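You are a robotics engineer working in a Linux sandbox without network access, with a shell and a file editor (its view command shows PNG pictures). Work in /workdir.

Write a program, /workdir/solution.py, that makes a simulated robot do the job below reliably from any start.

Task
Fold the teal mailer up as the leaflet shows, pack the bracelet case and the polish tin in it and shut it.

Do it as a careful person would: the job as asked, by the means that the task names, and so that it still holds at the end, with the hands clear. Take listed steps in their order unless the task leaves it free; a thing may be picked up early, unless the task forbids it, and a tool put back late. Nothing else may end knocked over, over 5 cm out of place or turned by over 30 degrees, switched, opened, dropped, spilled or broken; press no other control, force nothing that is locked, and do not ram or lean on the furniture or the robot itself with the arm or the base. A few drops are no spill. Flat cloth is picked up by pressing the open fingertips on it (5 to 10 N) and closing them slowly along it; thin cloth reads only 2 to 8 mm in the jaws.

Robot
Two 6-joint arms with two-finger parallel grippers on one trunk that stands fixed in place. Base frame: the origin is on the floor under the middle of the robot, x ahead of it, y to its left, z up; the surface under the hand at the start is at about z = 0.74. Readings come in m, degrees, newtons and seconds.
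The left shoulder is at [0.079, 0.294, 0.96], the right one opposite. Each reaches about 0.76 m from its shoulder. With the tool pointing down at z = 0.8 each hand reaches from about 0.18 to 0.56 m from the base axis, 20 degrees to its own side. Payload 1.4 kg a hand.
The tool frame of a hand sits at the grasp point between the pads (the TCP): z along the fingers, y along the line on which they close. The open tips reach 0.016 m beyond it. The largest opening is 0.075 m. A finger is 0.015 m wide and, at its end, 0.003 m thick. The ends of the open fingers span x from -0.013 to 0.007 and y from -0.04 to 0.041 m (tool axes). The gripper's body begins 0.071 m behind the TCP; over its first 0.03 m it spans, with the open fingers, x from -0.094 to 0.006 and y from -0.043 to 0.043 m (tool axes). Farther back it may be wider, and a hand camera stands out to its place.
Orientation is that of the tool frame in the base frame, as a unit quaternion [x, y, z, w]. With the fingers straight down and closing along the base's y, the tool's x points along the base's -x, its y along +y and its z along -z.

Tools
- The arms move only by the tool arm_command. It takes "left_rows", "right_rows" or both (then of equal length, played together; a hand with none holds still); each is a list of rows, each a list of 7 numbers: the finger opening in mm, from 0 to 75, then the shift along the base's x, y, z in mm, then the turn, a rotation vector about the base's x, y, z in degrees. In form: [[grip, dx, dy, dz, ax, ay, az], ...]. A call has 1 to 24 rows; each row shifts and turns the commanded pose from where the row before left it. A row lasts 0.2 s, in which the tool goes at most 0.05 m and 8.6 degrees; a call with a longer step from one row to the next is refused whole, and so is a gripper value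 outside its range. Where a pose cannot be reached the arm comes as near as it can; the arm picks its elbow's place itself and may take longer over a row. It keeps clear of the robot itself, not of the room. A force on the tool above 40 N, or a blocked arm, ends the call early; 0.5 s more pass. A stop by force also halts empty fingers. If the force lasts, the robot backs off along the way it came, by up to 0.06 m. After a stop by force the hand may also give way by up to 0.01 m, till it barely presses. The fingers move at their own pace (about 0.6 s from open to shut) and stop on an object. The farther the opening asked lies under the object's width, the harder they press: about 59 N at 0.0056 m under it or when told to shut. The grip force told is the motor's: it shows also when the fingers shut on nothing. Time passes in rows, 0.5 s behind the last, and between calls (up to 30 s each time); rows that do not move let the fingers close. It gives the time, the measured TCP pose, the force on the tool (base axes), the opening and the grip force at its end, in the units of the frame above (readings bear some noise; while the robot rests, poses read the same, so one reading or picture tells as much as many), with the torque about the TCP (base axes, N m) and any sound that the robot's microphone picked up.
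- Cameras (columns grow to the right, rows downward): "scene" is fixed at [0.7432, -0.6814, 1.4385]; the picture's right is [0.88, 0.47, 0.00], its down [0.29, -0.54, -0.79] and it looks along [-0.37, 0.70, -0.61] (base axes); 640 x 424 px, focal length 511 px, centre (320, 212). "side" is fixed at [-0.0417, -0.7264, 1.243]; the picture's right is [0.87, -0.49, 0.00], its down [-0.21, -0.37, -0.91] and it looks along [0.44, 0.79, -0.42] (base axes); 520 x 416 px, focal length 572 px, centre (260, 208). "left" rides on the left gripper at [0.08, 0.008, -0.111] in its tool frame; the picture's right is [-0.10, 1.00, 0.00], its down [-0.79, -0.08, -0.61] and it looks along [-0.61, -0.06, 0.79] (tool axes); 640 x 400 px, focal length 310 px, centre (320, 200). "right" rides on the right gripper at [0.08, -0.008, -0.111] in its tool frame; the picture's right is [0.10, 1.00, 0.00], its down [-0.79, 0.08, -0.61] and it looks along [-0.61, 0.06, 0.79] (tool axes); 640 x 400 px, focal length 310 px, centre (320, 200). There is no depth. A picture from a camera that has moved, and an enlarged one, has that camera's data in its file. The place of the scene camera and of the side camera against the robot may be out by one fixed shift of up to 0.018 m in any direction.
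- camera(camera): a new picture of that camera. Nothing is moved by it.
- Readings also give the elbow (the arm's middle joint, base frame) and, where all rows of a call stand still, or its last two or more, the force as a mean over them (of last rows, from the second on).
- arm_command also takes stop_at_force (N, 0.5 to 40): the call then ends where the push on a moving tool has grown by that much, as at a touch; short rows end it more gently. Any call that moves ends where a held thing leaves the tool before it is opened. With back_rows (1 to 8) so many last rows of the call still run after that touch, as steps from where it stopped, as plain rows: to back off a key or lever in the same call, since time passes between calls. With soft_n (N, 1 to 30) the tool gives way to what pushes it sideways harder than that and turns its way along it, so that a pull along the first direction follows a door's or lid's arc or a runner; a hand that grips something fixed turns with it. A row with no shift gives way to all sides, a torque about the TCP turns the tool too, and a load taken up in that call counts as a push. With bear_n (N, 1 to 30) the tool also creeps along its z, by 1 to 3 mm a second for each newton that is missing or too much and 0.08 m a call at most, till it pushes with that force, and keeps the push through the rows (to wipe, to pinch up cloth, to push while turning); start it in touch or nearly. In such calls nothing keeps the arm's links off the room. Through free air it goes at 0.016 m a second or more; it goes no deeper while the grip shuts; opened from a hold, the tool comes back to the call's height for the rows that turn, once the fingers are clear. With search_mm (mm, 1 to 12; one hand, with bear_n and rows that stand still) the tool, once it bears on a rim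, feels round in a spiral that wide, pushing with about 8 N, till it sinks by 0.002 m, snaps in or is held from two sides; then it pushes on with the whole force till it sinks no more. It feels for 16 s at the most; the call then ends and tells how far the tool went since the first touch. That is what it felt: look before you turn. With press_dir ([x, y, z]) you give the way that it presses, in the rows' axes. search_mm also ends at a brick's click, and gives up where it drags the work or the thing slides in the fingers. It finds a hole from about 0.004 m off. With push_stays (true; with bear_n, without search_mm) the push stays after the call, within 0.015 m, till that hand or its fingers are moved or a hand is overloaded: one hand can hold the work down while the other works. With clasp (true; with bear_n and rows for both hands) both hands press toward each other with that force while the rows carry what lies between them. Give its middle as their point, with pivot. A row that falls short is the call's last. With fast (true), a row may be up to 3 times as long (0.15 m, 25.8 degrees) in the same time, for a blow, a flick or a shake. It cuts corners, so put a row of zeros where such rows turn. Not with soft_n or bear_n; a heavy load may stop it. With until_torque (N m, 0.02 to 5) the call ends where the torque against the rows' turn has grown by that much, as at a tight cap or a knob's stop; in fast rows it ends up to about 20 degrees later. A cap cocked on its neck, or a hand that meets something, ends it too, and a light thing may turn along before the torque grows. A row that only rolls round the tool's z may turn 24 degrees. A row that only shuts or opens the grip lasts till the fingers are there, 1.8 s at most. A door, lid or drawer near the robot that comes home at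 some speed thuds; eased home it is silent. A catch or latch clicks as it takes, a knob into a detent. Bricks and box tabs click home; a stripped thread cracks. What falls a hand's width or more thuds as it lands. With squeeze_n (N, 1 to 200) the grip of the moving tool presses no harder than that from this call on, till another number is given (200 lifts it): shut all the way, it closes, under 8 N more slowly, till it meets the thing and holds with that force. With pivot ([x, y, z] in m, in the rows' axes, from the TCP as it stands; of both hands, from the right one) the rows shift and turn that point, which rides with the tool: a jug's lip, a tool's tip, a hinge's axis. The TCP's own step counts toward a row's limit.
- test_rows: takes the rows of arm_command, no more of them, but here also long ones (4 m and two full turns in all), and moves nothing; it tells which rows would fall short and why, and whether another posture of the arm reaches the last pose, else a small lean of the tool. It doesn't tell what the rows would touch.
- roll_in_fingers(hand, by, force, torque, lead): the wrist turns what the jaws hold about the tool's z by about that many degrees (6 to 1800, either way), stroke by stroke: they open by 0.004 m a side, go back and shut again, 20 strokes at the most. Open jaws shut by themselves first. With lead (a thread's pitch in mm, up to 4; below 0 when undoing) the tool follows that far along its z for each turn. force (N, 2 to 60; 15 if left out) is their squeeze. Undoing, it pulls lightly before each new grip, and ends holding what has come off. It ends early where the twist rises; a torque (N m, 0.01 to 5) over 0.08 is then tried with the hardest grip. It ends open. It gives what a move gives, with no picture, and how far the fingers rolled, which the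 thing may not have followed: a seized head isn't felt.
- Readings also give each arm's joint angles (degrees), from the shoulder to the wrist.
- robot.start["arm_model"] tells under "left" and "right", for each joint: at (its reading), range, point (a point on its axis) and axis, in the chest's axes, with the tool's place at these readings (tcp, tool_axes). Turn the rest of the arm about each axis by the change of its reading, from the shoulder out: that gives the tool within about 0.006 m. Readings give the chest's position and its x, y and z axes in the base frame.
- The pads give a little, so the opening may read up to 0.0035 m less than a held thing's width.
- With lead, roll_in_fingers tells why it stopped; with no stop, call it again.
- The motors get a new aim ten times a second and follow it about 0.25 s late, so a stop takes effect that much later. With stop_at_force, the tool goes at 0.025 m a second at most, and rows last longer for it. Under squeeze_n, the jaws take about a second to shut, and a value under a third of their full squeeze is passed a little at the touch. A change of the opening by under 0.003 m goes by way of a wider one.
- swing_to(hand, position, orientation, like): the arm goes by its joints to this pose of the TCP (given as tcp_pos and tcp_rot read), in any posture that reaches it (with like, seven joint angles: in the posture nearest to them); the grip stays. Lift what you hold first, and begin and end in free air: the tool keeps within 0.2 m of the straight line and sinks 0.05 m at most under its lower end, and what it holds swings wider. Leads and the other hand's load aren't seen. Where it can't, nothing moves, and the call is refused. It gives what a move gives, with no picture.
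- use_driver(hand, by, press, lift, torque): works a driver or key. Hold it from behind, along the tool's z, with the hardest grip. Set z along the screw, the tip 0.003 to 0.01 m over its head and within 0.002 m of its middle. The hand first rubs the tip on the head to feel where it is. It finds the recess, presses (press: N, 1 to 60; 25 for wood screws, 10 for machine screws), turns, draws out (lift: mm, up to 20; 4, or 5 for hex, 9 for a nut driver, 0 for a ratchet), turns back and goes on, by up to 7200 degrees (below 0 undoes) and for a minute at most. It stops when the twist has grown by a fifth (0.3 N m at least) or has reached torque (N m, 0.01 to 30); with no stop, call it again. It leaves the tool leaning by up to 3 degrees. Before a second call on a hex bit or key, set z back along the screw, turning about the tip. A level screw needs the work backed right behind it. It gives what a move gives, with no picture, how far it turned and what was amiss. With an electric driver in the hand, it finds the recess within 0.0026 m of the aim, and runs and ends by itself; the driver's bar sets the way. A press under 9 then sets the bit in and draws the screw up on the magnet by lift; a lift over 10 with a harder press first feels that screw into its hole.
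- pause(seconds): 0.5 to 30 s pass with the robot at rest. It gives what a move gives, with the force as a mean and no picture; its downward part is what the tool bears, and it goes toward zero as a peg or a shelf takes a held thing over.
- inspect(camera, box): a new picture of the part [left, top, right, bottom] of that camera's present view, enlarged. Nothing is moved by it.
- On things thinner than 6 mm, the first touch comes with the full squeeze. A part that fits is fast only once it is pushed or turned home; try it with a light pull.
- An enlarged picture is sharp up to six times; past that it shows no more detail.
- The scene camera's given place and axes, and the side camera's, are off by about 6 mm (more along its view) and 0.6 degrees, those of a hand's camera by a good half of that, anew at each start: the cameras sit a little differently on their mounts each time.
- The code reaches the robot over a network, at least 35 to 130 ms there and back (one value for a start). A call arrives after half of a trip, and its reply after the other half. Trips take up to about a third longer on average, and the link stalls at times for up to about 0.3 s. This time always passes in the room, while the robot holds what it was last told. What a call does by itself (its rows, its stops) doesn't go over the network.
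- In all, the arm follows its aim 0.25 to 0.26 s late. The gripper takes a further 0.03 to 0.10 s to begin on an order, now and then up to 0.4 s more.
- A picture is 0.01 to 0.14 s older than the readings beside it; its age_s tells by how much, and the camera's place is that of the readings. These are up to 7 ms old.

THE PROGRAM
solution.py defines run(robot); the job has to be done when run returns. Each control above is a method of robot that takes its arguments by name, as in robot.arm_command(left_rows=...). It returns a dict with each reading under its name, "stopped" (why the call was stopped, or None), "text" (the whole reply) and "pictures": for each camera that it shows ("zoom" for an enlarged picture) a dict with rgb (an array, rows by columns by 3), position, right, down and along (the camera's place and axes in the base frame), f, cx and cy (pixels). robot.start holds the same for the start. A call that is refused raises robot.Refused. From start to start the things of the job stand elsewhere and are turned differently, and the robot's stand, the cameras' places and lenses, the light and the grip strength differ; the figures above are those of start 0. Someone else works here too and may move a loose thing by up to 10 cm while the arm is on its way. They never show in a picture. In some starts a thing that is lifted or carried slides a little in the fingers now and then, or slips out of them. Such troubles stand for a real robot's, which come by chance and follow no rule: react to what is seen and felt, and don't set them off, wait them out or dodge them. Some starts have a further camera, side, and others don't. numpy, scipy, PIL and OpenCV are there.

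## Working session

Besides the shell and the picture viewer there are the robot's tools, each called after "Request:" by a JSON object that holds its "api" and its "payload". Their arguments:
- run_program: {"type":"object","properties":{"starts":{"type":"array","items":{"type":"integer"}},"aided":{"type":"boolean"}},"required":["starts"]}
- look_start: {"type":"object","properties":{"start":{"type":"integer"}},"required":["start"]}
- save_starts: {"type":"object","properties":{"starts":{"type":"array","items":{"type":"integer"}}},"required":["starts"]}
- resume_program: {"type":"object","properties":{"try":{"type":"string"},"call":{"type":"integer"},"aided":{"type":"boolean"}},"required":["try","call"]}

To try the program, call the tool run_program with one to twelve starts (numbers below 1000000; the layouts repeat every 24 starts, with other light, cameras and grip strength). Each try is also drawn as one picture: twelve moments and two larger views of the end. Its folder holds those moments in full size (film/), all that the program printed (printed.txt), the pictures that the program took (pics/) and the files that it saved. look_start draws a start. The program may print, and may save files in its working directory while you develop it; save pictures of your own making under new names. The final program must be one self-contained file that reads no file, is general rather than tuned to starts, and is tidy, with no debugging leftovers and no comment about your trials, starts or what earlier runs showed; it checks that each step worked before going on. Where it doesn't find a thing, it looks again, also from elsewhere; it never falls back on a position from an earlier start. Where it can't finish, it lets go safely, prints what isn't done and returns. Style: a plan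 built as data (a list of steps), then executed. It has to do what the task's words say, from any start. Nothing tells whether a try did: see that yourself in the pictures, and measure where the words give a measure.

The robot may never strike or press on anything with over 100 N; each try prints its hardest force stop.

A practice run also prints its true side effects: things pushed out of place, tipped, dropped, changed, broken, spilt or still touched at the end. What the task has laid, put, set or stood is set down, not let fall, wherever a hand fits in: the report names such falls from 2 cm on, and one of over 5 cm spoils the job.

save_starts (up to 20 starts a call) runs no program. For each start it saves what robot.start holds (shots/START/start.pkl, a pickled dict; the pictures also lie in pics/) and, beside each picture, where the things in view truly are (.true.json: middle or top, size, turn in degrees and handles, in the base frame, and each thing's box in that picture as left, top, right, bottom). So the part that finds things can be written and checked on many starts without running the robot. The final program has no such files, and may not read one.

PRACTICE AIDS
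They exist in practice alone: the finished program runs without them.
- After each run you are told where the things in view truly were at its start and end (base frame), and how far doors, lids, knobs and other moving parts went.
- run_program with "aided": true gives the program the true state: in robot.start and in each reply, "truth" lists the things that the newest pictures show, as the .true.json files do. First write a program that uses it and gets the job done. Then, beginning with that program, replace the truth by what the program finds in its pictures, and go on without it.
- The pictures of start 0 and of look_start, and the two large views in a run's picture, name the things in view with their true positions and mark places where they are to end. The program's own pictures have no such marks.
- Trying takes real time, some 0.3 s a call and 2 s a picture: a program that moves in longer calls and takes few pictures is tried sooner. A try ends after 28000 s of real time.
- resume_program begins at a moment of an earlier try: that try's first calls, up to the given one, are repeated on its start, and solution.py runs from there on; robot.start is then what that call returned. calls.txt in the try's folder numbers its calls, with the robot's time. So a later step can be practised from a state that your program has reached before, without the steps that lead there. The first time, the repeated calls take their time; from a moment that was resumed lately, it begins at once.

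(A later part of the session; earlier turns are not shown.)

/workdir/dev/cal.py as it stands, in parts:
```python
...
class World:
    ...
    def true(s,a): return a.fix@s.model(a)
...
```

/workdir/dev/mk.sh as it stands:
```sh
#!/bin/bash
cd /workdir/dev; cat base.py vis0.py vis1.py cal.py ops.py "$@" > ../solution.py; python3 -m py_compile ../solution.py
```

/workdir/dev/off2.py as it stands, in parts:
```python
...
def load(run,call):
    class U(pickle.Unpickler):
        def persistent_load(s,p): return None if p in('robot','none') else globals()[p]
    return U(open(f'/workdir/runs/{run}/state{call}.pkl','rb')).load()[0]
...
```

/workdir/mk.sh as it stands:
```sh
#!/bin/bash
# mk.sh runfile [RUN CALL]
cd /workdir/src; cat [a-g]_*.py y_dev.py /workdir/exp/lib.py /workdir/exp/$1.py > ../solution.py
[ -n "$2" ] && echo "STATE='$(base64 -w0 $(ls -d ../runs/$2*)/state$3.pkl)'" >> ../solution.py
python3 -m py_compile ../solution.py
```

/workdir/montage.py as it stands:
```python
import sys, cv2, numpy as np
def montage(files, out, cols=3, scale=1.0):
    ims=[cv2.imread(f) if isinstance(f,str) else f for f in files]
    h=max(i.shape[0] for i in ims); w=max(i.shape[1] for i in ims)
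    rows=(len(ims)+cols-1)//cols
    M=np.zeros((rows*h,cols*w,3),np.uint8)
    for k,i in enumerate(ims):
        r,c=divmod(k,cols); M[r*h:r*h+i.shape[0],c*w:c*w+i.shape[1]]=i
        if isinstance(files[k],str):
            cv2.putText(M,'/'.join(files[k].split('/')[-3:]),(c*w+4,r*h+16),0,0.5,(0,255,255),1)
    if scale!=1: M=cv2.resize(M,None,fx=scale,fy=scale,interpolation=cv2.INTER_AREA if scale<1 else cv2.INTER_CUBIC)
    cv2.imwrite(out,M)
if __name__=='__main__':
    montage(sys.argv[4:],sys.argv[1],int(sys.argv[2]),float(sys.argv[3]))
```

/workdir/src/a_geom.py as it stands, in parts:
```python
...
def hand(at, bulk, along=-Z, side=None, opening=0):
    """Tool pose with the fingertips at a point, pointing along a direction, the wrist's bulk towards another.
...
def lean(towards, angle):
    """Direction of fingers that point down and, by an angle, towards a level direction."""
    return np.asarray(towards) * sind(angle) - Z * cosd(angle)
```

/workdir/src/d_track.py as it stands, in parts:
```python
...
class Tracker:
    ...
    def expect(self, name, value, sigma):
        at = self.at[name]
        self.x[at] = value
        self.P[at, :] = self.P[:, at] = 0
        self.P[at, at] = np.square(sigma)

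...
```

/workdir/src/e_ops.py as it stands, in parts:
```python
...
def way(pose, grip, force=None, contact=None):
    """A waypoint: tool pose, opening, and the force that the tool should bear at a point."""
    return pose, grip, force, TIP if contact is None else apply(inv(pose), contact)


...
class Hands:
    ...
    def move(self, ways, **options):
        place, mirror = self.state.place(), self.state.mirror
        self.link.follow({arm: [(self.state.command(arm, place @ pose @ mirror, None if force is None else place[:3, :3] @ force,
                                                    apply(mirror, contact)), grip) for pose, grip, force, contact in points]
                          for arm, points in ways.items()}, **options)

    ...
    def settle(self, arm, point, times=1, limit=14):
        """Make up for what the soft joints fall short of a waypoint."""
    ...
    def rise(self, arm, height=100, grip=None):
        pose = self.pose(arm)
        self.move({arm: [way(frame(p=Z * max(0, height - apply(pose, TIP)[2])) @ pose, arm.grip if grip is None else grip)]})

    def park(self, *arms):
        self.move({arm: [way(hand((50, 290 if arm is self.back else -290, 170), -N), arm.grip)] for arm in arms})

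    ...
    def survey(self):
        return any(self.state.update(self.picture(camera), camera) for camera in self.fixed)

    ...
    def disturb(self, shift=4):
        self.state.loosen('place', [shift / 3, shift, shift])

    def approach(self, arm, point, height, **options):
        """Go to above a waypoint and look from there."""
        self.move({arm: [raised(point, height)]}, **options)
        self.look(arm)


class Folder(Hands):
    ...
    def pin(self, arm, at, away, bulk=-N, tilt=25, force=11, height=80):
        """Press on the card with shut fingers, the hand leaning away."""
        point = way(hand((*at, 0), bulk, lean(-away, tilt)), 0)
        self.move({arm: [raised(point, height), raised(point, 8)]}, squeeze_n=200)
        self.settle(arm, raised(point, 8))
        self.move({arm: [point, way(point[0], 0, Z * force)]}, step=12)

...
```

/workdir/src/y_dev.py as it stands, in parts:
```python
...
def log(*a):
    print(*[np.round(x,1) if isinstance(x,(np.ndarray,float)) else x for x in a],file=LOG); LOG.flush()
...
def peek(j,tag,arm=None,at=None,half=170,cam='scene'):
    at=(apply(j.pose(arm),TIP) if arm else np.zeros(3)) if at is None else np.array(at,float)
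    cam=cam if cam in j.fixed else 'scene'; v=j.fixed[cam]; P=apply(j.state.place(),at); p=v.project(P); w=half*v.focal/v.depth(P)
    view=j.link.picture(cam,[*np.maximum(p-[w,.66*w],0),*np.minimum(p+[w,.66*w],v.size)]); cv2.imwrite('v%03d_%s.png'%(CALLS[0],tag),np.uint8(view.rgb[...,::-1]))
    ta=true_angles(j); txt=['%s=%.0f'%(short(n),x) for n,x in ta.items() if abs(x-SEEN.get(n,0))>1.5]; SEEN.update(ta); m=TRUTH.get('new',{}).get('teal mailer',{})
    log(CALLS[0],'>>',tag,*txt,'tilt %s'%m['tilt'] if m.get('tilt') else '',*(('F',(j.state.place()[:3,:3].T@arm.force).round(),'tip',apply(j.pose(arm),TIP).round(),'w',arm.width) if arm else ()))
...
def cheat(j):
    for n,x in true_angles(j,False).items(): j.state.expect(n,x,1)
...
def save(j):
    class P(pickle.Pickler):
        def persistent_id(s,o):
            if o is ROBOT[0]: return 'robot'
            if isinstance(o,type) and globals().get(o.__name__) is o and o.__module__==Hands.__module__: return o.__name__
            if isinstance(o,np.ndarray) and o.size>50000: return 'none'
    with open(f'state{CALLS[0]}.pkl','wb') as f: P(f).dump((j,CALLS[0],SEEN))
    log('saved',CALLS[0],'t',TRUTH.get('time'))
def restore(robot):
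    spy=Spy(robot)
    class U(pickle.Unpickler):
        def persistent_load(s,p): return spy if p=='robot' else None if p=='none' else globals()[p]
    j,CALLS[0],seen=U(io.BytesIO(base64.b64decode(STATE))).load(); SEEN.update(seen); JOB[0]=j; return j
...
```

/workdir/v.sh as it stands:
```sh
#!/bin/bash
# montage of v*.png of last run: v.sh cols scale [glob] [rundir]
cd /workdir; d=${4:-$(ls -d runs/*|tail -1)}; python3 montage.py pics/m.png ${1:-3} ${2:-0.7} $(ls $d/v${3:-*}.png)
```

```bash
cd /workdir; cat src/c_card.py src/d_track.py
```

```text
# ---------------------------------------------------------------- pictures and the mailer's shape

def sample(image, pixels):
    flat = pixels.reshape(-1, 2).astype(np.float32)
    grid = np.r_[flat, np.zeros((-len(flat) % 1000 or 1000, 2), np.float32)].reshape(-1, 1000, 2)
    values = cv2.remap(image, grid[..., 0], grid[..., 1], cv2.INTER_LINEAR, borderValue=0)
    return values.reshape(-1, *image.shape[2:])[:len(flat)].reshape(pixels.shape[:-1] + image.shape[2:])


class View:
    def __init__(self, picture):
        U, _, W = np.linalg.svd(np.array([picture['right'], picture['down'], picture['along']], float).T)
        self.pose = frame(U @ W, np.array(picture['position']) * 1000)
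        self.focal, self.centre = picture['f'], np.array([picture['cx'], picture['cy']]) - 0.5
        self.rgb = cv2.GaussianBlur(picture['rgb'].astype(np.float32), (0, 0), 0.7)
        self.size = np.array(self.rgb.shape[1::-1])
        red, green, blue = self.rgb.transpose(2, 0, 1)
        self.teal = (np.minimum(green, 1.1 * blue) - red) / (green + 25)

    def project(self, points):
        local = apply(inv(self.pose), points)
        return self.centre + self.focal * local[..., :2] / np.maximum(local[..., 2:], 1)

    def depth(self, points):
        return apply(inv(self.pose), points)[..., 2]

    def rays(self, pixels):
        pixels = np.asarray(pixels, float)
        local = np.concatenate([(pixels - self.centre) / self.focal, np.ones(pixels.shape[:-1] + (1,))], -1)
        return local @ self.pose[:3, :3].T

    def on_level(self, pixels, z):
        rays = self.rays(pixels)
        return self.pose[:3, 3] + rays * (z - self.pose[2, 3]) / np.minimum(rays[..., 2:], -1e-6)

    def hide(self, hulls):
        """Mark the pixels that convex clouds of points may cover."""
        self.hidden = np.zeros(self.teal.shape, np.uint8)
        for points in hulls:
            points = points[self.depth(points) > 15]
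            if len(points) > 2:
                cv2.fillConvexPoly(self.hidden, cv2.convexHull(np.int32(self.project(points).clip(-9999, 9999))), 1)
        self.hidden = cv2.dilate(self.hidden, np.ones((7, 7), np.uint8)).astype(np.float32)

    def evidence(self, pixels, normals, outer, offsets):
        """How much it looks like the rim of a teal panel at each offset along each normal (0 to 1)."""
        if not hasattr(self, 'tensor'):
            logs = np.log(self.rgb + 12)
            gx, gy = (cv2.Sobel(logs, cv2.CV_32F, *d, scale=1 / 8) for d in ((1, 0), (0, 1)))
            self.tensor = cv2.GaussianBlur(np.dstack([(gx * gx).mean(2), (gx * gy).mean(2), (gy * gy).mean(2)]), (0, 0), 0.8)
        line, step = pixels[:, None] + offsets[:, None] * normals[:, None], normals[:, None]
        xx, xy, yy = sample(self.tensor, line).transpose(2, 0, 1)
        nx, ny = normals.T[..., None]
        across = np.maximum(xx * nx * nx + 2 * xy * nx * ny + yy * ny * ny, 0)
        strength = np.sqrt(across) * (across / (xx + yy + 1e-6)) ** 3
        inside = np.clip((sample(self.teal, line - 3.5 * step) - 0.1) / 0.08, 0, 1)
        outside = np.clip((0.18 - sample(self.teal, line + 4 * step)) / 0.08, 0, 1)
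        peaks = strength * (strength >= cv2.dilate(strength, np.ones((1, 3), np.uint8)))
        return np.clip((peaks - 0.012) / 0.03, 0, 1) * inside * np.where(outer[:, None], outside, 0.8)

    def rim(self, pixels, normals):
        """Offsets along the normals at which the colour from inside has half given way."""
        offsets = np.arange(-4, 3.1, 0.25)
        colours = np.log(sample(self.rgb, pixels[:, None] + offsets[:, None] * normals[:, None]) + 12)
        change = np.linalg.norm(colours - colours[:, :3].mean(1, keepdims=True), axis=2)
        return offsets[(change > 0.5 * change.max(1, keepdims=True)).argmax(1)] - 0.125


def panels():
    """Name: (parent, point on the hinge, its axis, outline), all in the flat blank."""
    def across(half):
        return half + [(-n, v) for n, v in half[::-1]]
    table = {
        'floor': (None, None, None, across([(86, -64.5), (86, 64.5)])),
        'front wall': ('floor', -64.5 * V, -N, across([(85, -121.7), (85, -64.5)])),
        'wall top': ('front wall', -121.7 * V, -N, across([(83.5, -126.4), (83.5, -121.7)])),
        'inner wall': ('wall top', -126.4 * V, -N, across([(81.5, -182.6), (83.4, -126.4)])),
        'back wall': ('floor', 64.5 * V, N, across([(85, 64.5), (85, 121.4)])),
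        'lid': ('back wall', 121.4 * V, N, across([(82.3, 121.4), (82.3, 243.5)])),
        'flap': ('lid', 243.5 * V, N, across([(79, 243.5), (67.5, 292.5)]))}
    side = np.array([(86, -62.2), (143, -62.2), (143, 62.2), (86, 62.2)])
    ear = np.array([(87.6, 62.2), (141.6, 62.2), (141.6, 103), (131.7, 121.9), (87.6, 121.9)])
    wing = np.array([(82.3, 125.8), (93.5, 128.4), (102, 133.6), (110.7, 141.8), (118.4, 152.4), (126.8, 166.1),
                     (134, 182), (134, 218.4), (82.3, 238.9)])
    for which, s in (('near', 1), ('far', -1)):
        table[which + ' side'] = ('floor', 86 * s * N, -s * V, side * [s, 1])
        table[which + ' front ear'] = (which + ' side', -62.2 * V, -N, ear * [s, -1])
        table[which + ' back ear'] = (which + ' side', 62.2 * V, N, ear * [s, 1])
        table[which + ' wing'] = ('lid', 82.3 * s * N, -s * V, wing * [s, 1])
    return table


PANELS = panels()
CREASES = list(PANELS)[1:]


class Card:
    """Points along the rims of the panels and of the slots, and which of them a camera can see."""

    def __init__(self):
        self.borders, lines = [], []
        for index, (_, _, _, outline) in enumerate(PANELS.values()):
            outline, border = np.array(outline, float), []
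            for a, b in zip(outline, np.roll(outline, -1, 0)):
                normal = unit([b[1] - a[1], a[0] - b[0]])
                normal *= np.sign(normal @ (a - outline.mean(0)))
                border.append([*normal, -normal @ a])
                lines.append((index, a, b, normal, False))
            self.borders.append(np.array(border))
        for s in (1, -1):
            lines.append((0, np.array([33.0 * s, -59.3]), np.array([64.0 * s, -59.3]), np.array([0, -1.0]), True))
        rows = [(*(a + (b - a) * (i + 0.5) / count), 0, *normal, 0, index, line, slot)
                for line, (index, a, b, normal, slot) in enumerate(lines)
                for count in [int(np.linalg.norm(b - a) / 3.5)] if count > 1 for i in range(count)]
        rows = np.array([r for r in rows if not (r[1] < -182 and 30 < abs(r[0]) < 67)])
        self.points, self.normals = rows[:, :3], rows[:, 3:6]
        self.panel, self.line, self.slot = rows[:, 6].astype(int), rows[:, 7].astype(int), rows[:, 8] > 0
        self.carries = np.array([[self.hangs_on(panel, crease) for panel in PANELS] for crease in CREASES])

    def hangs_on(self, panel, crease):
        return panel is not None and (panel == crease or self.hangs_on(PANELS[panel][0], crease))

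    @staticmethod
    def frames(place, angles):
        frames = {'floor': place}
        for name, angle in zip(CREASES, angles):
            parent, point, axis, _ = PANELS[name]
            frames[name] = frames[parent] @ about(point, axis * angle)
        return np.array(list(frames.values()))

    def first_hit(self, frames, eye, rays):
        depths = []
        for M, border in zip(frames, self.borders):
            origin, local = apply(inv(M), eye), rays @ M[:3, :3]
            t = (np.sign(origin[2]) * HALF_CARD - origin[2]) / np.where(abs(local[:, 2]) < 1e-9, 1e-9, local[:, 2])
            spots = origin + t[:, None] * local
            depths.append(np.where((t > 0) & ((spots[:, :2] @ border[:, :2].T + border[:, 2]).max(1) < 0), t, np.inf))
        return np.min(depths, 0), np.argmin(depths, 0)

    def rims(self, view, frames):
        """The rim points that should show as edges: index, place, pixel, normal there, and if the room lies beyond."""
        M, eye = frames[self.panel], view.pose[:3, 3]
        up = M[:, :3, 2]
        X = np.einsum('nij,nj->ni', M[:, :3, :3], self.points) + M[:, :3, 3]
        X += up * HALF_CARD * np.sign(np.sum(up * (eye - X), 1, keepdims=True))
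        out = np.einsum('nij,nj->ni', M[:, :3, :3], self.normals)
        pixels, depth = view.project(X), view.depth(X)
        tangent = view.project(X + np.cross(out, up)) - pixels
        normals = unit(tangent[:, ::-1] * [1, -1])
        normals *= np.sign(np.sum((view.project(X + out) - pixels) * normals, 1, keepdims=True))
        (_, inner), (beyond, other), (farther, _) = (
            self.first_hit(frames, eye, view.rays(pixels + d * normals)) for d in (-4, 2.5, 6))
        bent = abs(np.sum(up * frames[other, :3, 2], 1)) < 0.85
        edge = np.isinf(beyond) | (beyond > depth - 5) & (bent | (beyond > depth + 12))
        edge |= self.slot & (other == 0) & (view.focal > 1.1 * depth)
        shown = (depth > 30) & ((pixels > 6) & (pixels < view.size - 7)).all(1) & (sample(view.hidden, pixels) < 0.5)
        index = np.flatnonzero(shown & edge & (inner == self.panel))
        return index, X[index], pixels[index], normals[index], (np.isinf(beyond) & np.isinf(farther))[index]


CARD = Card()


def box(xs, ys, zs):
    return np.array([(x, y, z) for x in xs for y in ys for z in zs], float)


def gripper_hulls(width):
    hulls = [box((-94, 14), (-64, 64), (-56, -105))]
    for s in (1, -1):
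        def ring(back, thick, z):
            return box((7, back), (s * (width / 2 - 1), s * (width / 2 + thick)), (z,))
        hulls += [np.r_[ring(-7, 4, 17), ring(-30, 8, -10)], np.r_[ring(-30, 8, -10), ring(-94, 26, -56)]]
    return hulls


# ---------------------------------------------------------------- where everything is

class Tracker:
    """One Kalman estimate of the joints' offsets, the cameras' errors, the mailer's place and its creases."""
    PARTS = {'left': [2.5] * 6, 'right': [2.5] * 6,
             'left slack': [0.25] * 3 + [1.2] * 3, 'right slack': [0.25] * 3 + [1.2] * 3,
             'scene': [0.5] * 3 + [9] * 3, 'side': [0.5] * 3 + [9] * 3,
             'place': [2, 25, 25], 'creases': [0.01] * len(CREASES)}
    DOUBT = 15

    def __init__(self, link):
        self.link = link
        ends = np.cumsum([len(sigmas) for sigmas in self.PARTS.values()])
        self.at = {name: np.arange(end - len(sigmas), end) for (name, sigmas), end in zip(self.PARTS.items(), ends)}
        self.at.update({name: self.at['creases'][i:i + 1] for i, name in enumerate(CREASES)})
        self.x = np.zeros(ends[-1])
        self.P = np.diag(np.concatenate(list(self.PARTS.values())) ** 2.0)
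        self.pivot = {name: np.zeros(3) for name in link.arms}
        self.mirror = np.eye(4)
        self.random = np.random.default_rng(0)

    def __getitem__(self, name):
        values = self.x[self.at[name]]
        return values if len(values) > 1 else float(values[0])

    def sigma(self, name):
        return float(np.sqrt(np.diag(self.P)[self.at[name]].max()))

    def expect(self, name, value, sigma):
        at = self.at[name]
        self.x[at] = value
        self.P[at, :] = self.P[:, at] = 0
        self.P[at, at] = np.square(sigma)

    def loosen(self, name, sigma):
        self.P[self.at[name], self.at[name]] += np.square(sigma)

    def place(self, values=None):
        """The mailer's frame in the base frame; it is left-handed if the lid lies to the robot's left."""
        yaw, x, y = self['place'] if values is None else values
        return frame(rot(yaw * Z), (x, y, TABLE + HALF_CARD)) @ np.diag([-1, -self.mirror[1, 1], 1, 1])

    def slack(self, arm):
        values = self[arm.name + ' slack']
        return about(self.pivot[arm.name], values[:3], values[3:])

    def tool(self, arm):
        """Where the tool truly is, in the base frame."""
        true, read = arm.chain(arm.joints + self[arm.name])[0], arm.chain(arm.joints)[0]
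        return self.slack(arm) @ true @ inv(read) @ arm.pose

    def command(self, arm, goal, force=None, contact=TIP):
        """The pose to command so that the tool truly gets to a goal, bearing a force at a point of its own."""
        goal = inv(self.slack(arm)) @ goal
        joints, _ = arm.solve(goal, arm.joints + self[arm.name])
        true, axes, points = arm.chain(joints)
        if force is not None:
            give = np.cross(axes, apply(true, contact) - points) @ force / 1000 / arm.STIFFNESS
            for i in (5, 4, 3):
                goal = about(points[i], -np.degrees(give[i]) * axes[i]) @ goal
            goal = frame(p=-give[:3] @ np.cross(axes[:3], points[3] - points[:3]) - 0.3 * force) @ goal
        return arm.chain(joints - self[arm.name])[0] @ inv(true) @ goal

    def aim_view(self, view, camera):
        """Put a picture's camera where it is believed to be; list the state's screws that move it."""
        if camera not in self.link.arms:
            centre, values = view.given[:3, 3], self[camera]
            view.pose = about(centre, values[:3], values[3:]) @ view.given
            return self.free_screws(camera, centre)
        arm = self.link.arms[camera]
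        view.pose = self.tool(arm) @ frame(p=arm.lens_shift) @ inv(arm.pose) @ view.given
        _, axes, points = arm.chain(arm.joints + self[camera])
        return list(zip(self.at[camera], axes, points)) + self.free_screws(camera + ' slack', self.pivot[camera])

    def free_screws(self, name, centre):
        return list(zip(self.at[name], [*np.eye(3)] * 2, [centre] * 3 + [None] * 3))

    def robot_hulls(self, camera):
        hulls = []
        for arm in self.link.arms.values():
            parts = gripper_hulls(arm.width)
            if arm.name != camera:
                parts += [box((-135, -5), (-40, 40), (-100, -230)), box((0, 100), (-22, 22), (-90, -140))]
                joints, cube = arm.chain(arm.joints + self[arm.name])[2], box(*[(-38, 38)] * 3)
                hulls += [np.r_[a + cube, b + cube] for a, b in zip(joints[1:4], joints[2:5])]
            hulls += [apply(self.tool(arm), part) for part in parts]
        return hulls

    def linearise(self, view, camera):
        """The visible rim points, and how far each moves along its normal with each part of the state."""
        screws = self.aim_view(view, camera)
        view.hide(self.robot_hulls(camera))
        place = self.place()
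        frames = CARD.frames(place, self['creases'])
        rims = CARD.rims(view, frames)
        doubtful = CARD.carries[[self.sigma(name) > self.DOUBT for name in CREASES]].any(0)
        index, X, pixels, normals, outer = (values[~doubtful[CARD.panel[rims[0]]]] for values in rims)
        slope = np.stack([np.sum((view.project(X + 0.1 * d) - pixels) * normals, 1) * 10 for d in np.eye(3)], 1)

        def column(axis, point):
            return slope @ axis if point is None else np.radians(np.sum(slope * np.cross(axis, X - point), 1))
        J = np.zeros((len(index), len(self.x)))
        for i, axis, point in screws:
            J[:, i] = -column(axis, point)
        for i, axis, point in zip(self.at['place'], (Z, N, V), (place[:3, 3], None, None)):
            J[:, i] = column(axis, point)
        for k, name in enumerate(CREASES):
            M, (_, point, axis, _) = frames[k + 1], PANELS[name]
            turn = column(M[:3, :3] @ axis * self.mirror[1, 1], apply(M, point))
            J[:, self.at[name][0]] = turn * CARD.carries[k, CARD.panel[index]]
        return index, pixels, normals, outer, J

    def search(self, view, pixels, normals, outer, A, start, spread):
        """Cross-entropy search for the whitened state that lays the rims on the picture's edges."""
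        _, sizes, basis = np.linalg.svd(A, full_matrices=False)
        basis = basis[sizes * spread > 0.4 * np.sqrt(min(len(A), 30))]
        if not len(basis):
            return start
        effect, origin = A @ basis.T, basis @ start
        reach = int(np.clip(3.2 * spread * np.linalg.norm(effect, axis=1).max(), 8, 110))
        found = view.evidence(pixels, normals, outer, np.arange(-reach, reach + 1.0)).astype(np.float32)
        levels = np.array([cv2.GaussianBlur(cv2.dilate(found, np.ones((1, 2 * w + 1), np.uint8)), (4 * w + 1, 1), 0.7 * w)
                           for w in (1, 2, 4, 8, 16)])
        levels[..., [0, -1]] = 0
        mean, cov, rows = np.zeros(len(basis)), np.eye(len(basis)) * spread ** 2, np.arange(len(A))
        for _ in range(12):
            tries = self.random.multivariate_normal(mean, cov, 500)
            offsets = tries @ effect.T
            level = np.clip(np.log2(0.3 * offsets.std(0) + 1e-3), 0, 4).round().astype(int)
            hits = levels[level, rows, np.clip(offsets.round().astype(int) + reach, 0, 2 * reach)]
            best = tries[np.argsort(0.5 * np.sum((origin + tries) ** 2, 1) - 0.35 * hits.sum(1))[:45]]
            mean, cov = best.mean(0), 0.75 * np.atleast_2d(np.cov(best.T)) + 0.25 * cov
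        return start + mean @ basis

    def update(self, view, camera):
        """Fit the mailer's rims to a picture. A poor fit is dropped. Returns the share of the rims that were found."""
        view.given = view.pose
        if camera in self.link.arms:
            self.expect(camera + ' slack', 0, self.PARTS[camera + ' slack'])
            self.loosen(camera, 0.08)
            self.pivot[camera] = apply(self.tool(self.link.arms[camera]), TIP)
        values, vectors = np.linalg.eigh(self.P)
        root, prior, state = vectors * np.sqrt(values.clip(0)), self.x.copy(), np.zeros(len(self.x))
        for spread in (1.3, 0.4, 0, 0, 0):
            index, pixels, normals, outer, J = self.linearise(view, camera)
            if len(index) < 25:
                self.x = prior
                return 0.0
            A = J @ root
            if spread:
                state = self.search(view, pixels, normals, outer, A, state, spread)
            else:
                offsets = np.arange(-5, 5.1)
                found = view.evidence(pixels, normals, outer, offsets) * np.exp(-offsets ** 2 / 30)
                error = offsets[found.argmax(1)]
                error = error + view.rim(pixels + error[:, None] * normals, normals)
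                good, line = (found.max(1) > 0.25) & (abs(error) < 3.5), CARD.line[index]
                count = np.bincount(line, good)
                good &= ((count >= 3) & (count > 0.45 * np.bincount(line)))[line]
                blur = 0.25 + 0.3 * np.linalg.norm(J[:, self.at['place'][1:]], axis=1)
                weight = good / (0.5 + count[line] * blur ** 2 / 3) / (1 + (error / 1.5) ** 2)
                information = np.eye(len(state)) + A.T @ (A * weight[:, None])
                state = np.linalg.solve(information, A.T @ (weight * (error + A @ state)))
            self.x = prior + root @ state
        share = float(np.mean(good & (abs(error) < 2)))
        if share < 0.45 or good.sum() < 20:
            self.x = prior
            return 0.0
        self.P = root @ np.linalg.solve(information, root.T)
        return share

    def scan(self, view, camera, name, angles):
        """How well a fitted picture agrees with each of these angles of a crease."""
        self.aim_view(view, camera)
        scores, creases = [], self['creases'].copy()
        for angle in angles:
            creases[CREASES.index(name)] = angle
            _, _, pixels, normals, outer = CARD.rims(view, CARD.frames(self.place(), creases))
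            offsets = np.arange(-5, 5.1)
            found = view.evidence(pixels, normals, outer, offsets) * np.exp(-offsets ** 2 / 60)
            scores.append(np.sum(found.max(1) - 0.4))
        return np.array(scores)

    def find_lens(self, arm):
        """Shift a hand's camera on its mount so that it sees the open fingertips where they are."""
        view = self.link.picture(arm.name, (200, 115, 440, 215))
        view.pose = mount = inv(arm.pose) @ view.pose
        tips, seen = [np.array([5.5, s * (arm.width / 2 + 1.3), 15.6]) for s in (-1, 1)], []
        for tip in tips:
            left, top = np.maximum(np.int32(view.project(tip)) - 70, 0)
            window = view.rgb[top:top + 170, left:left + 140].max(2)
            dark = np.uint8(window < np.percentile(window, (5, 60)).mean())
            _, labels, stats, _ = cv2.connectedComponentsWithStats(dark)
            finger = labels == 1 + stats[1:, 4].argmax()
            row = np.flatnonzero(finger.any(1))[0]
            seen.append([left + np.nonzero(finger[row:row + 3])[1].mean(), top + row - 0.5])

        def errors(shift):
            view.pose = frame(p=shift) @ mount
            return np.r_[(view.project(tips) - seen).ravel(), shift / 4]
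        fit = least_squares(errors, np.zeros(3))
        good = np.abs(fit.fun[:4]).max() < 4 and np.abs(fit.x).max() < 11
        if good:
            arm.lens_shift = fit.x
        return good

    def find_blank(self, view, camera):
        """Look for the flat blank anywhere on the table."""
        view.given = view.pose
        self.aim_view(view, camera)
        view.hide(self.robot_hulls(camera))
        cell, corner = 4.0, np.array([-50.0, -700.0])
        grid = np.dstack([*(corner + cell * np.mgrid[:260, :350].transpose(1, 2, 0)).transpose(2, 0, 1), np.full((260, 350), TABLE)])
        pixels = view.project(grid)
        known = sample(1 - view.hidden, pixels) * (view.depth(grid) > 50)
        seen = np.float32(known * np.clip((sample(view.teal, pixels) - 0.13) / 0.05, -1, 1))
        best = (-np.inf,)
        for mirror in (1, -1):
            for yaw in range(-48, 49, 3):
                shape = np.zeros((165, 165), np.uint8)
                for _, _, _, outline in PANELS.values():
                    corners = np.array(outline) * [-1, -mirror] @ rot(yaw * Z)[:2, :2].T / cell + 82
                    cv2.fillPoly(shape, [np.int32(corners[:, ::-1] * 8)], 1, shift=3)
                pattern = np.float32(2.0 * shape - cv2.dilate(shape, np.ones((13, 13), np.uint8)))
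                _, score, _, (j, i) = cv2.minMaxLoc(cv2.matchTemplate(seen, pattern, cv2.TM_CCORR) / np.abs(pattern).sum())
                best = max(best, (score, mirror, yaw, *(corner + cell * (np.array([i, j]) + 82))))
        return best
```

```bash
cd /workdir; cat runs/052_start8/log.txt | cut -c1-200; ls runs/052_start8; python3 -c "
import json;t=json.load(open('shots/8/pics/000_scene.true.json'))
t=t['things'] if isinstance(t,dict) else t
for x in t: print(x)" | cut -c1-330
```

```text
230 scene 0.84 wt=73/89~1 iw=106/90~1 B[ -5. 416.  38.] err[  2. -11.  16.]
  [232] right hand out of reach, approached as far as the arm can: row 11 (row 11: joint 4 at its end (1 is at the shoulder); short by 0.019 m and 5.0 degrees)
233 right 0.76 wt=73/89~1 iw=106/91~1 B[ -5. 416.  38.] err[  2. -11.  16.] d[-3.  5. -9.] 0.7
239 left 0.87 wt=73/89~1 iw=106/91~1 B[ -5. 416.  38.] err[  2. -11.  16.] d[-3. -5. -3.] 0.7
244 >> pinch  F [ 2. -1.  0.] tip [  2. -62.   5.] w 5.5
sq 53.9
246 >> roll-6 iw=105 wt=75 bw=2 tilt 2 F [ 3. -2.  4.] tip [ -1. -59.   9.] w 5.5
248 >> roll-12 bw=6 tilt 6 F [ 2. -2.  7.] tip [ -3. -57.  16.] w 6.0
250 >> roll0 iw=106 wt=74 bw=-0  F [-3.  2.  3.] tip [ -3. -61.   5.] w 5.4
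252 >> roll6 tilt 6 F [-2.  1.  3.] tip [ -3. -62.   5.] w 5.4
254 >> roll0 tilt 1 F [1. 0. 3.] tip [ -1. -61.   5.] w 5.4
256 >> open bw=0  F [ 1. -0.  2.] tip [ -1. -62.   2.] w 40.6
259 scene 0.88 wt=73/89~1 iw=106/91~1 B[ -5. 419.  36.] err[  2. -11.  17.]
  [260] right hand out of reach, approached as far as the arm can: row 11 (row 11: joint 4 at its end (1 is at the shoulder); short by 0.028 m and 7.0 degrees)
261 right 0.84 wt=73/89~1 iw=106/91~1 B[ -5. 419.  36.] err[  2. -11.  17.] d[-0. -0. -0.] 0.2
saved 264 t 387.3
calls.txt
data.txt
film
film.png
log.txt
o230_scene.png
o233_right.png
o239_left.png
o259_scene.png
o261_right.png
pics
printed.txt
solution.py
state264.pkl
v234_before.png
v235_before.png
v244_pinch.png
v246_roll-6.png
v248_roll-12.png
v250_roll0.png
v252_roll6.png
v254_roll0.png
v256_open.png
v262_after.png
v263_after.png
{'name': 'teal mailer', 'centre': [0.421, 0.046, 0.741], 'size': [0.172, 0.129, 0.002], 'yaw': 167.0, 'tilt': 0, 'foot_top_z': [0.74, 0.742], 'box': [296, 199, 426, 280]}
{'name': 'bracelet case', 'centre': [0.548, 0.357, 0.748], 'size': [0.125, 0.042, 0.017], 'yaw': -2.0, 'tilt': 0, 'foot_top_z': [0.74, 0.757], 'box': [143, 319, 241, 378]}
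{'name': 'teal mailer inside', 'top': [0.421, 0.045, 0.742], 'size': [0.146, 0.096], 'yaw': 167.0}
{'name': 'polish tin', 'centre': [0.363, -0.313, 0.748], 'size': [0.052, 0.052, 0.017], 'yaw': 94.0, 'tilt': 0, 'foot_top_z': [0.74, 0.757], 'box': [452, 132, 458, 146]}
{'name': 'teal mailer right front ear', 'centre': [0.331, 0.161, 0.741], 'handles': [[0.34, 0.182, 0.741]], 'moves': 'turns', 'axis': [0.97, -0.23, 0.0], 'pivot': [0.323, 0.133, 0.741], 'now': -0.0, 'shut_open': [90.0, 0.0], 'box': [367, 279, 419, 317]}
{'name': 'teal mailer right lid wing', 'centre': [0.277, -0.111, 0.741], 'handles': [[0.254, -0.121, 0.741]], 'moves': 'turns', 'axis': [0.23, 0.97, 0.0], 'pivot': [0.299, -0.113, 0.741], 'now': 0.0, 'shut_open': [90.0, 0.0], 'box': [441, 186, 489, 218]}
{'name': 'teal mailer right back ear', 'centre': [0.289, -0.017, 0.741], 'handles': [[0.288, -0.04, 0.741]], 'moves': 'turns', 'axis': [-0.97, 0.23, 0.0], 'pivot': [0.295, 0.012, 0.741], 'now': 0.0, 'shut_open': [90.0, 0.0], 'box': [427, 219, 467, 249]}
{'name': 'teal mailer right side', 'centre': [0.309, 0.072, 0.741], 'moves': 'turns', 'axis': [0.23, 0.97, 0.0], 'pivot': [0.337, 0.066, 0.741], 'now': -0.0, 'shut_open': [90.0, 0.0], 'box': [387, 236, 457, 295]}
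{'name': 'teal mailer lid', 'centre': [0.379, -0.132, 0.741], 'moves': 'turns', 'axis': [-0.97, 0.23, 0.0], 'pivot': [0.393, -0.072, 0.741], 'now': -0.0, 'shut_open': [90.0, 0.0], 'box': [359, 160, 469, 217]}
{'name': 'teal mailer back wall', 'centre': [0.399, -0.045, 0.741], 'moves': 'turns', 'axis': [-0.97, 0.23, 0.0], 'pivot': [0.406, -0.017, 0.741], 'now': -0.0, 'shut_open': [90.0, 0.0], 'box': [340, 184, 441, 235]}
{'name': 'teal mailer front wall', 'centre': [0.442, 0.137, 0.741], 'moves': 'turns', 'axis': [0.97, -0.23, 0.0], 'pivot': [0.436, 0.109, 0.741], 'now': -0.0, 'shut_open': [90.0, 0.0], 'box': [273, 236, 386, 303]}
{'name': 'teal mailer wall top', 'centre': [0.449, 0.167, 0.741], 'moves': 'turns', 'axis': [0.97, -0.23, 0.0], 'pivot': [0.449, 0.164, 0.741], 'now': -0.0, 'shut_open': [90.0, 0.0], 'box': [273, 256, 364, 303]}
{'name': 'teal mailer inner wall', 'centre': [0.456, 0.196, 0.741], 'handles': [[0.461, 0.216, 0.741]], 'moves': 'turns', 'axis': [0.97, -0.23, 0.0], 'pivot': [0.45, 0.169, 0.741], 'now': -0.0, 'shut_open': [90.0, 0.0], 'box': [251, 257, 363, 327]}
{'name': 'teal mailer lid flap', 'centre': [0.359, -0.215, 0.741], 'handles': [[0.355, -0.232, 0.741]], 'moves': 'turns', 'axis': [-0.97, 0.23, 0.0], 'pivot': [0.365, -0.191, 0.741], 'now': -0.0, 'shut_open': [90.0, 0.0], 'box': [433, 159, 472, 184]}
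{'name': 'teal mailer left lid wing', 'centre': [0.479, -0.159, 0.741], 'handles': [[0.496, -0.178, 0.741]], 'moves': 'turns', 'axis': [-0.23, -0.97, 0.0], 'pivot': [0.459, -0.151, 0.741], 'now': 0.0, 'shut_open': [90.0, 0.0], 'box': [352, 154, 388, 184]}
{'name': 'teal mailer left back ear', 'centre': [0.511, -0.069, 0.741], 'handles': [[0.495, -0.089, 0.741]], 'moves': 'turns', 'axis': [-0.97, 0.23, 0.0], 'pivot': [0.519, -0.041, 0.741], 'now': 0.0, 'shut_open': [90.0, 0.0], 'box': [314, 176, 356, 199]}
```

```bash
cd /workdir; grep -ihE "click|sound|thud|heard|micro" runs/*/log.txt runs/*/printed.txt runs/*/calls.txt 2>/dev/null | cut -c1-200 | sort | uniq -c | sort -rn | head; cat runs/051_start8/log.txt | cut -c1-170 | tail -42; tail -5 runs/052_start8/calls.txt | cut -c1-250
```

```text
198 left 0.87 B[ -5. 419.  39.] err[  2. -18.  10.] d[6. 7. 6.] 0.4
202 >> under  F [-2. -2. -2.] tip [   1. -162.    7.] w 0.0
205 >> c88_20 iw=6 wt=6 fw=90 ffe=92  F [-5. -1. -2.] tip [ -0. -60. 102.] w 0.0
   miss [0.3 5.9 3.5]
207 >> c86_55 iw=14 wt=27 nfe=101 ffe=99  F [-0. -1.  3.] tip [ -2. -54.  84.] w 53.2
   miss [ 2.   0.5 -8.8]
209 >> c84_85 wt=57 nfe=93 ffe=107 fs=80  F [-0. -1.  3.] tip [ -2. -47.  59.] w 61.6
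   miss [ 1.8 -2.  -5.2]
211 >> c62_50 iw=4 wt=36 fw=72 nfe=90 ffe=86  F [-2.  0. -1.] tip [  2. -93.  82.] w 41.5
   miss [-2.  -0.5  2.9]
213 >> c80_72 wt=47 iw=7 fw=90 ffe=96  F [-2. -1.  3.] tip [  0. -58.  69.] w 58.2
   miss [-0.5  1.9 -3.1]
215 >> c84_92 wt=68 iw=15 nfe=95 ffe=99 fs=86  F [ 2. -1.  1.] tip [ -0. -49.  50.] w 60.7
   miss [ 0.2  2.2 -0.9]
219 >> c86_118 iw=19 wt=99 nfe=92 ffe=92 ns=90 fs=90  F [ 3. -1.  2.] tip [ -2. -47.  30.] w 50.6
   miss [1.9 2.3 3.7]
221 >> c87_142 iw=39 wt=102  F [ 5. -4.  3.] tip [ -3. -49.  20.] w 40.0
   miss [ 2.8 -0.5  2.6]
223 >> slid iw=41  F [ 2. -1.  3.] tip [ -2. -49.   5.] w 39.5
225 >> shut iw=106 wt=74  F [-3.  1.  0.] tip [  2. -64.   6.] w 6.2
sq 12.3
227 >> open  F [-2.  1. -1.] tip [  2. -66.   7.] w 60.3
229 >> done  F [ 2. -1. -2.] tip [  5. -68.  85.] w 60.3
saved 229 t 350.8
260 385.8 s arm_command
261 385.9 s camera
262 386.3 s inspect
263 386.4 s inspect
264 387.3 s arm_command
```

```bash
cd /workdir; python3 montage.py pics/m.png 2 1.0 runs/052_start8/v262_after.png runs/052_start8/v263_after.png runs/052_start8/v244_pinch.png runs/052_start8/v256_open.png
```

```text
(no output)
```

View /workdir/pics/m.png

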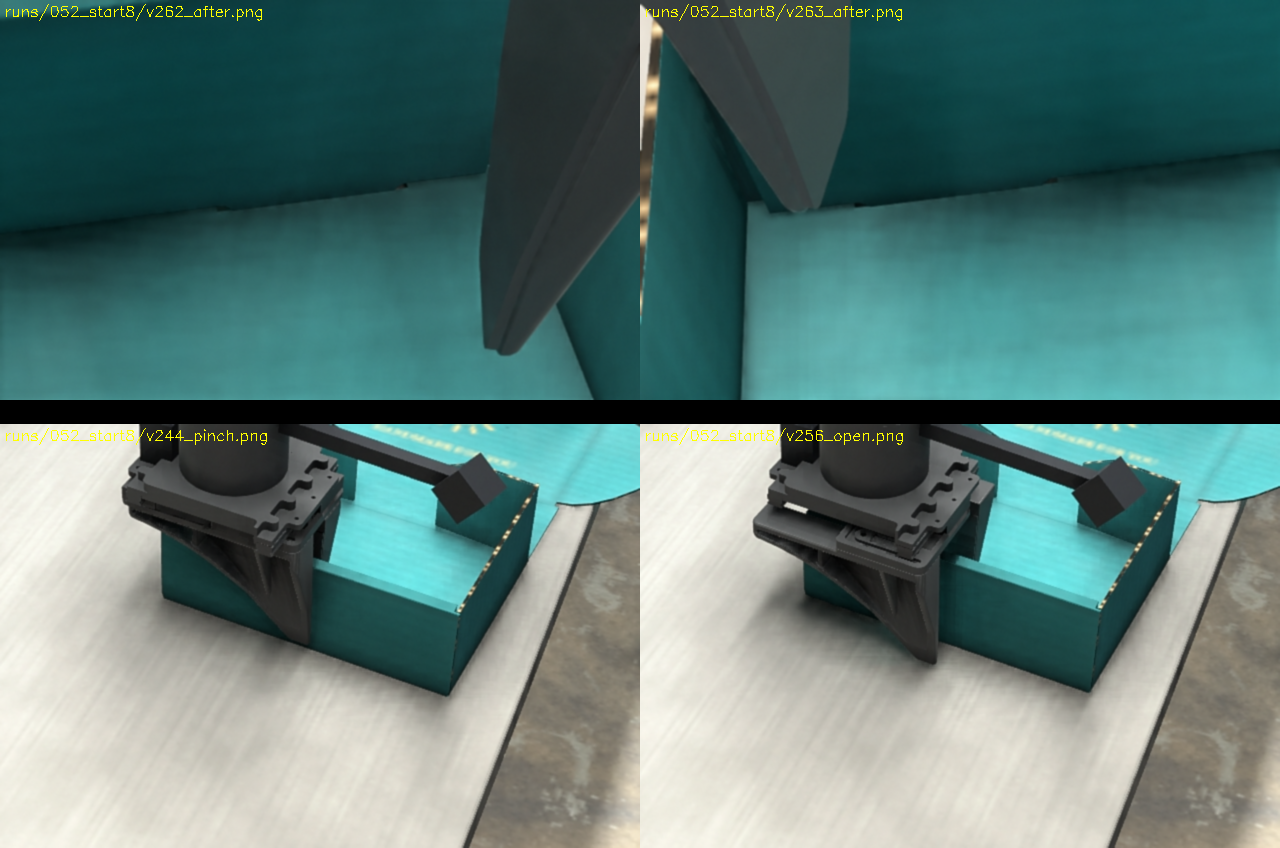

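```bash
cd /workdir; cat > exp/b.py <<'E'
def run(robot):
    j=restore(robot); a,h=j.front,j.back; cheat(j)
    for n in('front wall','wall top','inner wall','near side','far side','near front ear','far front ear'): j.state.expect(n,90,1)
    j.disturb(8); j.survey(); j.park(h)
    def T(z,f=0): return way(hand((0,-62,z),-V*.5-N*.86),0,Z*f)
    j.approach(a,T(58),40); j.move({a:[T(66)]}); j.settle(a,T(66))
    for f in (5,12,17):
        j.move({a:[T(58,f)]*3},step=8); j.peek('top%d'%f,a)
    log(j.link.text)
    j.rise(a,110); j.peek('off',a); j.park(a)
    j.pin(h,(0,18),V,-V,33,force=9,height=100)
    def P(v,z,f=0,roll=8,g=40): return way(hand((0,v,z),-N,lean(-V,roll),V,g),g,-V*-f)
    j.approach(a,P(-48,7,roll=0),90); j.move({a:[P(-48,7,roll=0),P(-50,6)]}); j.settle(a,P(-50,6))
    for f in(0,4,8,12):
        j.move({a:[P(-59,6,f)]*3},step=8); j.peek('foot%d'%f,a)
    j.move({a:[P(-48,7,roll=0,g=50)]}); j.peek('off',a); j.rise(a); j.rise(h,110); save(j)
E
./mk.sh b 052 264
```

```text
(no output)
```

Request:
{"api": "resume_program", "payload": {"try": "052_start8", "call": 264, "aided": true}}

```text
start 8: the program ran to its end; ended at 427 s after 34 calls; force stops 0; side effects: none; picture: runs/053_start8/film.png
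truly, at the start (base frame, m): teal mailer middle [0.421, 0.046, 0.741], turned 167.0 degrees; bracelet case middle [0.548, 0.357, 0.748], turned -2.0 degrees; teal mailer inside top [0.421, 0.045, 0.742], turned 167.0 degrees; polish tin middle [0.363, -0.313, 0.748], turned 94.0 degrees; teal mailer right front ear middle [0.331, 0.161, 0.741], turned to -0.0 degrees (shut 90.0, open 0.0); teal mailer right lid wing middle [0.277, -0.111, 0.741], turned to 0.0 degrees (shut 90.0, open 0.0); teal mailer right back ear middle [0.289, -0.017, 0.741], turned to 0.0 degrees (shut 90.0, open 0.0); teal mailer right side middle [0.309, 0.072, 0.741], turned to -0.0 degrees (shut 90.0, open 0.0); teal mailer lid middle [0.379, -0.132, 0.741], turned to -0.0 degrees (shut 90.0, open 0.0); teal mailer back wall middle [0.399, -0.045, 0.741], turned to -0.0 degrees (shut 90.0, open 0.0); teal mailer front wall middle [0.442, 0.137, 0.741], turned to -0.0 degrees (shut 90.0, open 0.0); teal mailer wall top middle [0.449, 0.167, 0.741], turned to -0.0 degrees (shut 90.0, open 0.0); teal mailer inner wall middle [0.456, 0.196, 0.741], turned to -0.0 degrees (shut 90.0, open 0.0); teal mailer lid flap middle [0.359, -0.215, 0.741], turned to -0.0 degrees (shut 90.0, open 0.0); teal mailer left lid wing middle [0.479, -0.159, 0.741], turned to 0.0 degrees (shut 90.0, open 0.0); teal mailer left back ear middle [0.511, -0.069, 0.741], turned to 0.0 degrees (shut 90.0, open 0.0)
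truly, at the end (base frame, m): teal mailer middle [0.436, 0.063, 0.741], turned 173.0 degrees; bracelet case middle [0.548, 0.357, 0.748], turned -2.0 degrees; teal mailer inside top [0.436, 0.062, 0.742], turned 173.0 degrees; polish tin middle [0.363, -0.313, 0.748], turned 94.0 degrees; teal mailer wall top middle [0.444, 0.125, 0.798], turned to 79.0 degrees (shut 90.0, open 0.0); teal mailer inner wall middle [0.444, 0.122, 0.771], turned to 100.2 degrees (shut 90.0, open 0.0); teal mailer front wall middle [0.445, 0.127, 0.77], turned to 89.6 degrees (shut 90.0, open 0.0); teal mailer right front ear middle [0.387, 0.132, 0.77], turned to 89.6 degrees (shut 90.0, open 0.0); teal mailer left back ear middle [0.485, -0.009, 0.77], turned to 84.7 degrees (shut 90.0, open 0.0); teal mailer right back ear middle [0.371, 0.005, 0.77], turned to 83.7 degrees (shut 90.0, open 0.0); teal mailer left front ear middle [0.501, 0.118, 0.77], turned to 89.6 degrees (shut 90.0, open 0.0); teal mailer left side middle [0.522, 0.052, 0.77], turned to 88.8 degrees (shut 90.0, open 0.0); teal mailer right side middle [0.35, 0.074, 0.77], turned to 88.8 degrees (shut 90.0, open 0.0); teal mailer back wall middle [0.424, -0.029, 0.741], turned to 0.0 degrees (shut 90.0, open 0.0); teal mailer lid middle [0.413, -0.118, 0.741], turned to -0.0 degrees (shut 90.0, open 0.0); teal mailer left lid wing middle [0.515, -0.135, 0.744], turned to 9.3 degrees (shut 90.0, open 0.0)
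truly, parts that move: teal mailer right front ear turns from 90 (shut) to 0 (open) degrees: -0 at the start, -0 to 89.6 on the way, 89.6 at the end; teal mailer right lid wing turns from 90 (shut) to 0 (open) degrees: 0 at the start, 0 to 0.2 on the way, 0.2 at the end; teal mailer right back ear turns from 90 (shut) to 0 (open) degrees: 0 at the start, 0 to 83.8 on the way, 83.7 at the end; teal mailer right side turns from 90 (shut) to 0 (open) degrees: -0 at the start, -0 to 90.4 on the way, 88.8 at the end; teal mailer lid turns from 90 (shut) to 0 (open) degrees: -0 at the start, -0.4 to -0 on the way, -0 at the end; teal mailer back wall turns from 90 (shut) to 0 (open) degrees: -0 at the start, -1.8 to 5.7 on the way, 0 at the end; teal mailer front wall turns from 90 (shut) to 0 (open) degrees: -0 at the start, -0 to 90.4 on the way, 89.6 at the end; teal mailer wall top turns from 90 (shut) to 0 (open) degrees: -0 at the start, -0 to 79 on the way, 79 at the end
```

```bash
cd /workdir; cat runs/053_start8/log.txt | cut -c1-250; ./v.sh 3 0.66
```

```text
265 scene 0.88 wt=73/90~1 iw=106/90~1 B[ -5. 419.  36.] err[  2. -11.  17.]
268 left 0.93 wt=73/90~1 iw=106/90~1 B[ -5. 419.  36.] err[  2. -11.  17.] d[-1.  1. -1.] 0.3
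272 >> top5  F [ 4. -1.  6.] tip [ -2. -63.  58.] w 0.2
274 >> top12 ns=89  F [ 5. -3. 16.] tip [ -2. -63.  55.] w 0.2
276 >> top17  F [ 6. -3. 20.] tip [ -2. -63.  54.] w 0.2
time: 400.1
left_tcp_pos: [0.4276, 0.0865, 0.8157]
left_tcp_rot: [-0.242, 0.969, -0.038, 0.025]
left_wrist_force: [-5.9, 3.2, 20.0]
left_mean force: [-6.2, 3.78, 20.53]
left_wrist_torque: [0.25, 0.23, 0.0]
left_width: 0.0002
left_grasp_force: 42.1
left_joint angles: [24.8, 42.2, 0.0, 84.7, 48.2, 88.4, 52.8]
left_elbow: [0.2399, 0.2189, 1.157]
right_tcp_pos: [0.3435, -0.2468, 0.9242]
right_tcp_rot: [0.025, 0.999, 0.011, -0.022]
right_wrist_force: [1.2, 0.8, 0.5]
right_mean force: [1.58, 0.36, 0.25]
right_wrist_torque: [0.01, 0.0, 0.06]
right_width: 0.0752
right_grasp_force: 0.0
right_joint angles: [8.0, 16.3, 0.0, 99.1, 66.9, 88.3, 10.9]
right_elbow: [0.153, -0.2881, 1.2119]
left joints allow a turn about the tool's z of: [180.0, -60.0]
chest position: [-0.0001, -0.0002, 0.9599]
chest axes: [[1.0, 0.0, 0.0003], [0.0, 1.0, 0.0], [-0.0003, 0.0, 1.0]]
278 >> off  F [ 4. -2. -2.] tip [  0. -64. 108.] w 0.2
284 left 0.81 wt=73/90~1 iw=106/90~1 B[ -5. 421.  39.] err[  2. -13.  14.] d[ 2.  2. -0.] 0.2
288 >> foot0  F [-2.  1. -1.] tip [  3. -79.   6.] w 40.5
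290 >> foot4  F [-1.  3.  1.] tip [ -2. -89.   5.] w 40.3
292 >> foot8  F [-2.  5.  2.] tip [  -9. -101.    5.] w 40.6
294 >> foot12 iw=104 wt=76  F [-0.  6.  1.] tip [ -14. -114.    6.] w 40.4
296 >> off iw=100 wt=79  F [-8.  3. -2.] tip [  2. -79.   6.] w 49.9
saved 298 t 426.8
```

View /workdir/pics/m.png

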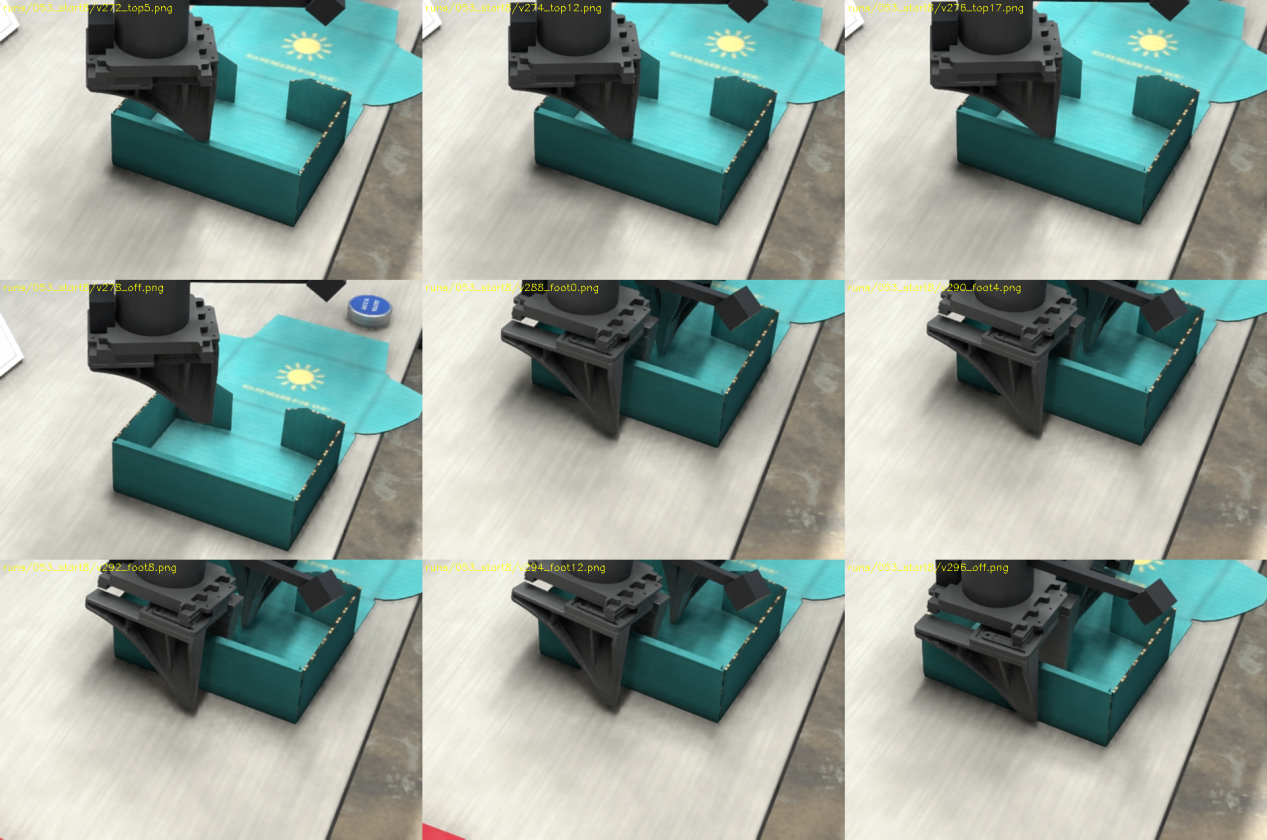

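```bash
cd /workdir; cat > exp/b.py <<'E'
def run(robot):
    j=restore(robot); a,h=j.front,j.back; cheat(j)
    for n in('front wall','wall top','inner wall','near side','far side','near front ear','far front ear'): j.state.expect(n,90,1)
    j.park(h,a); j.disturb(18); j.survey()
    def T(z,f=0): return way(hand((0,-61,z),-V*.5-N*.86),0,Z*f)
    j.approach(a,T(58),40); j.move({a:[T(66)]}); j.settle(a,T(66))
    for f in (3,6,10,14,18):
        j.move({a:[T(58,f)]*3},step=8); j.peek('top%d'%f,a,half=100)
    j.rise(a,110); j.peek('off',a); j.park(a); save(j)
E
./mk.sh b 053 298
```

```text
(no output)
```

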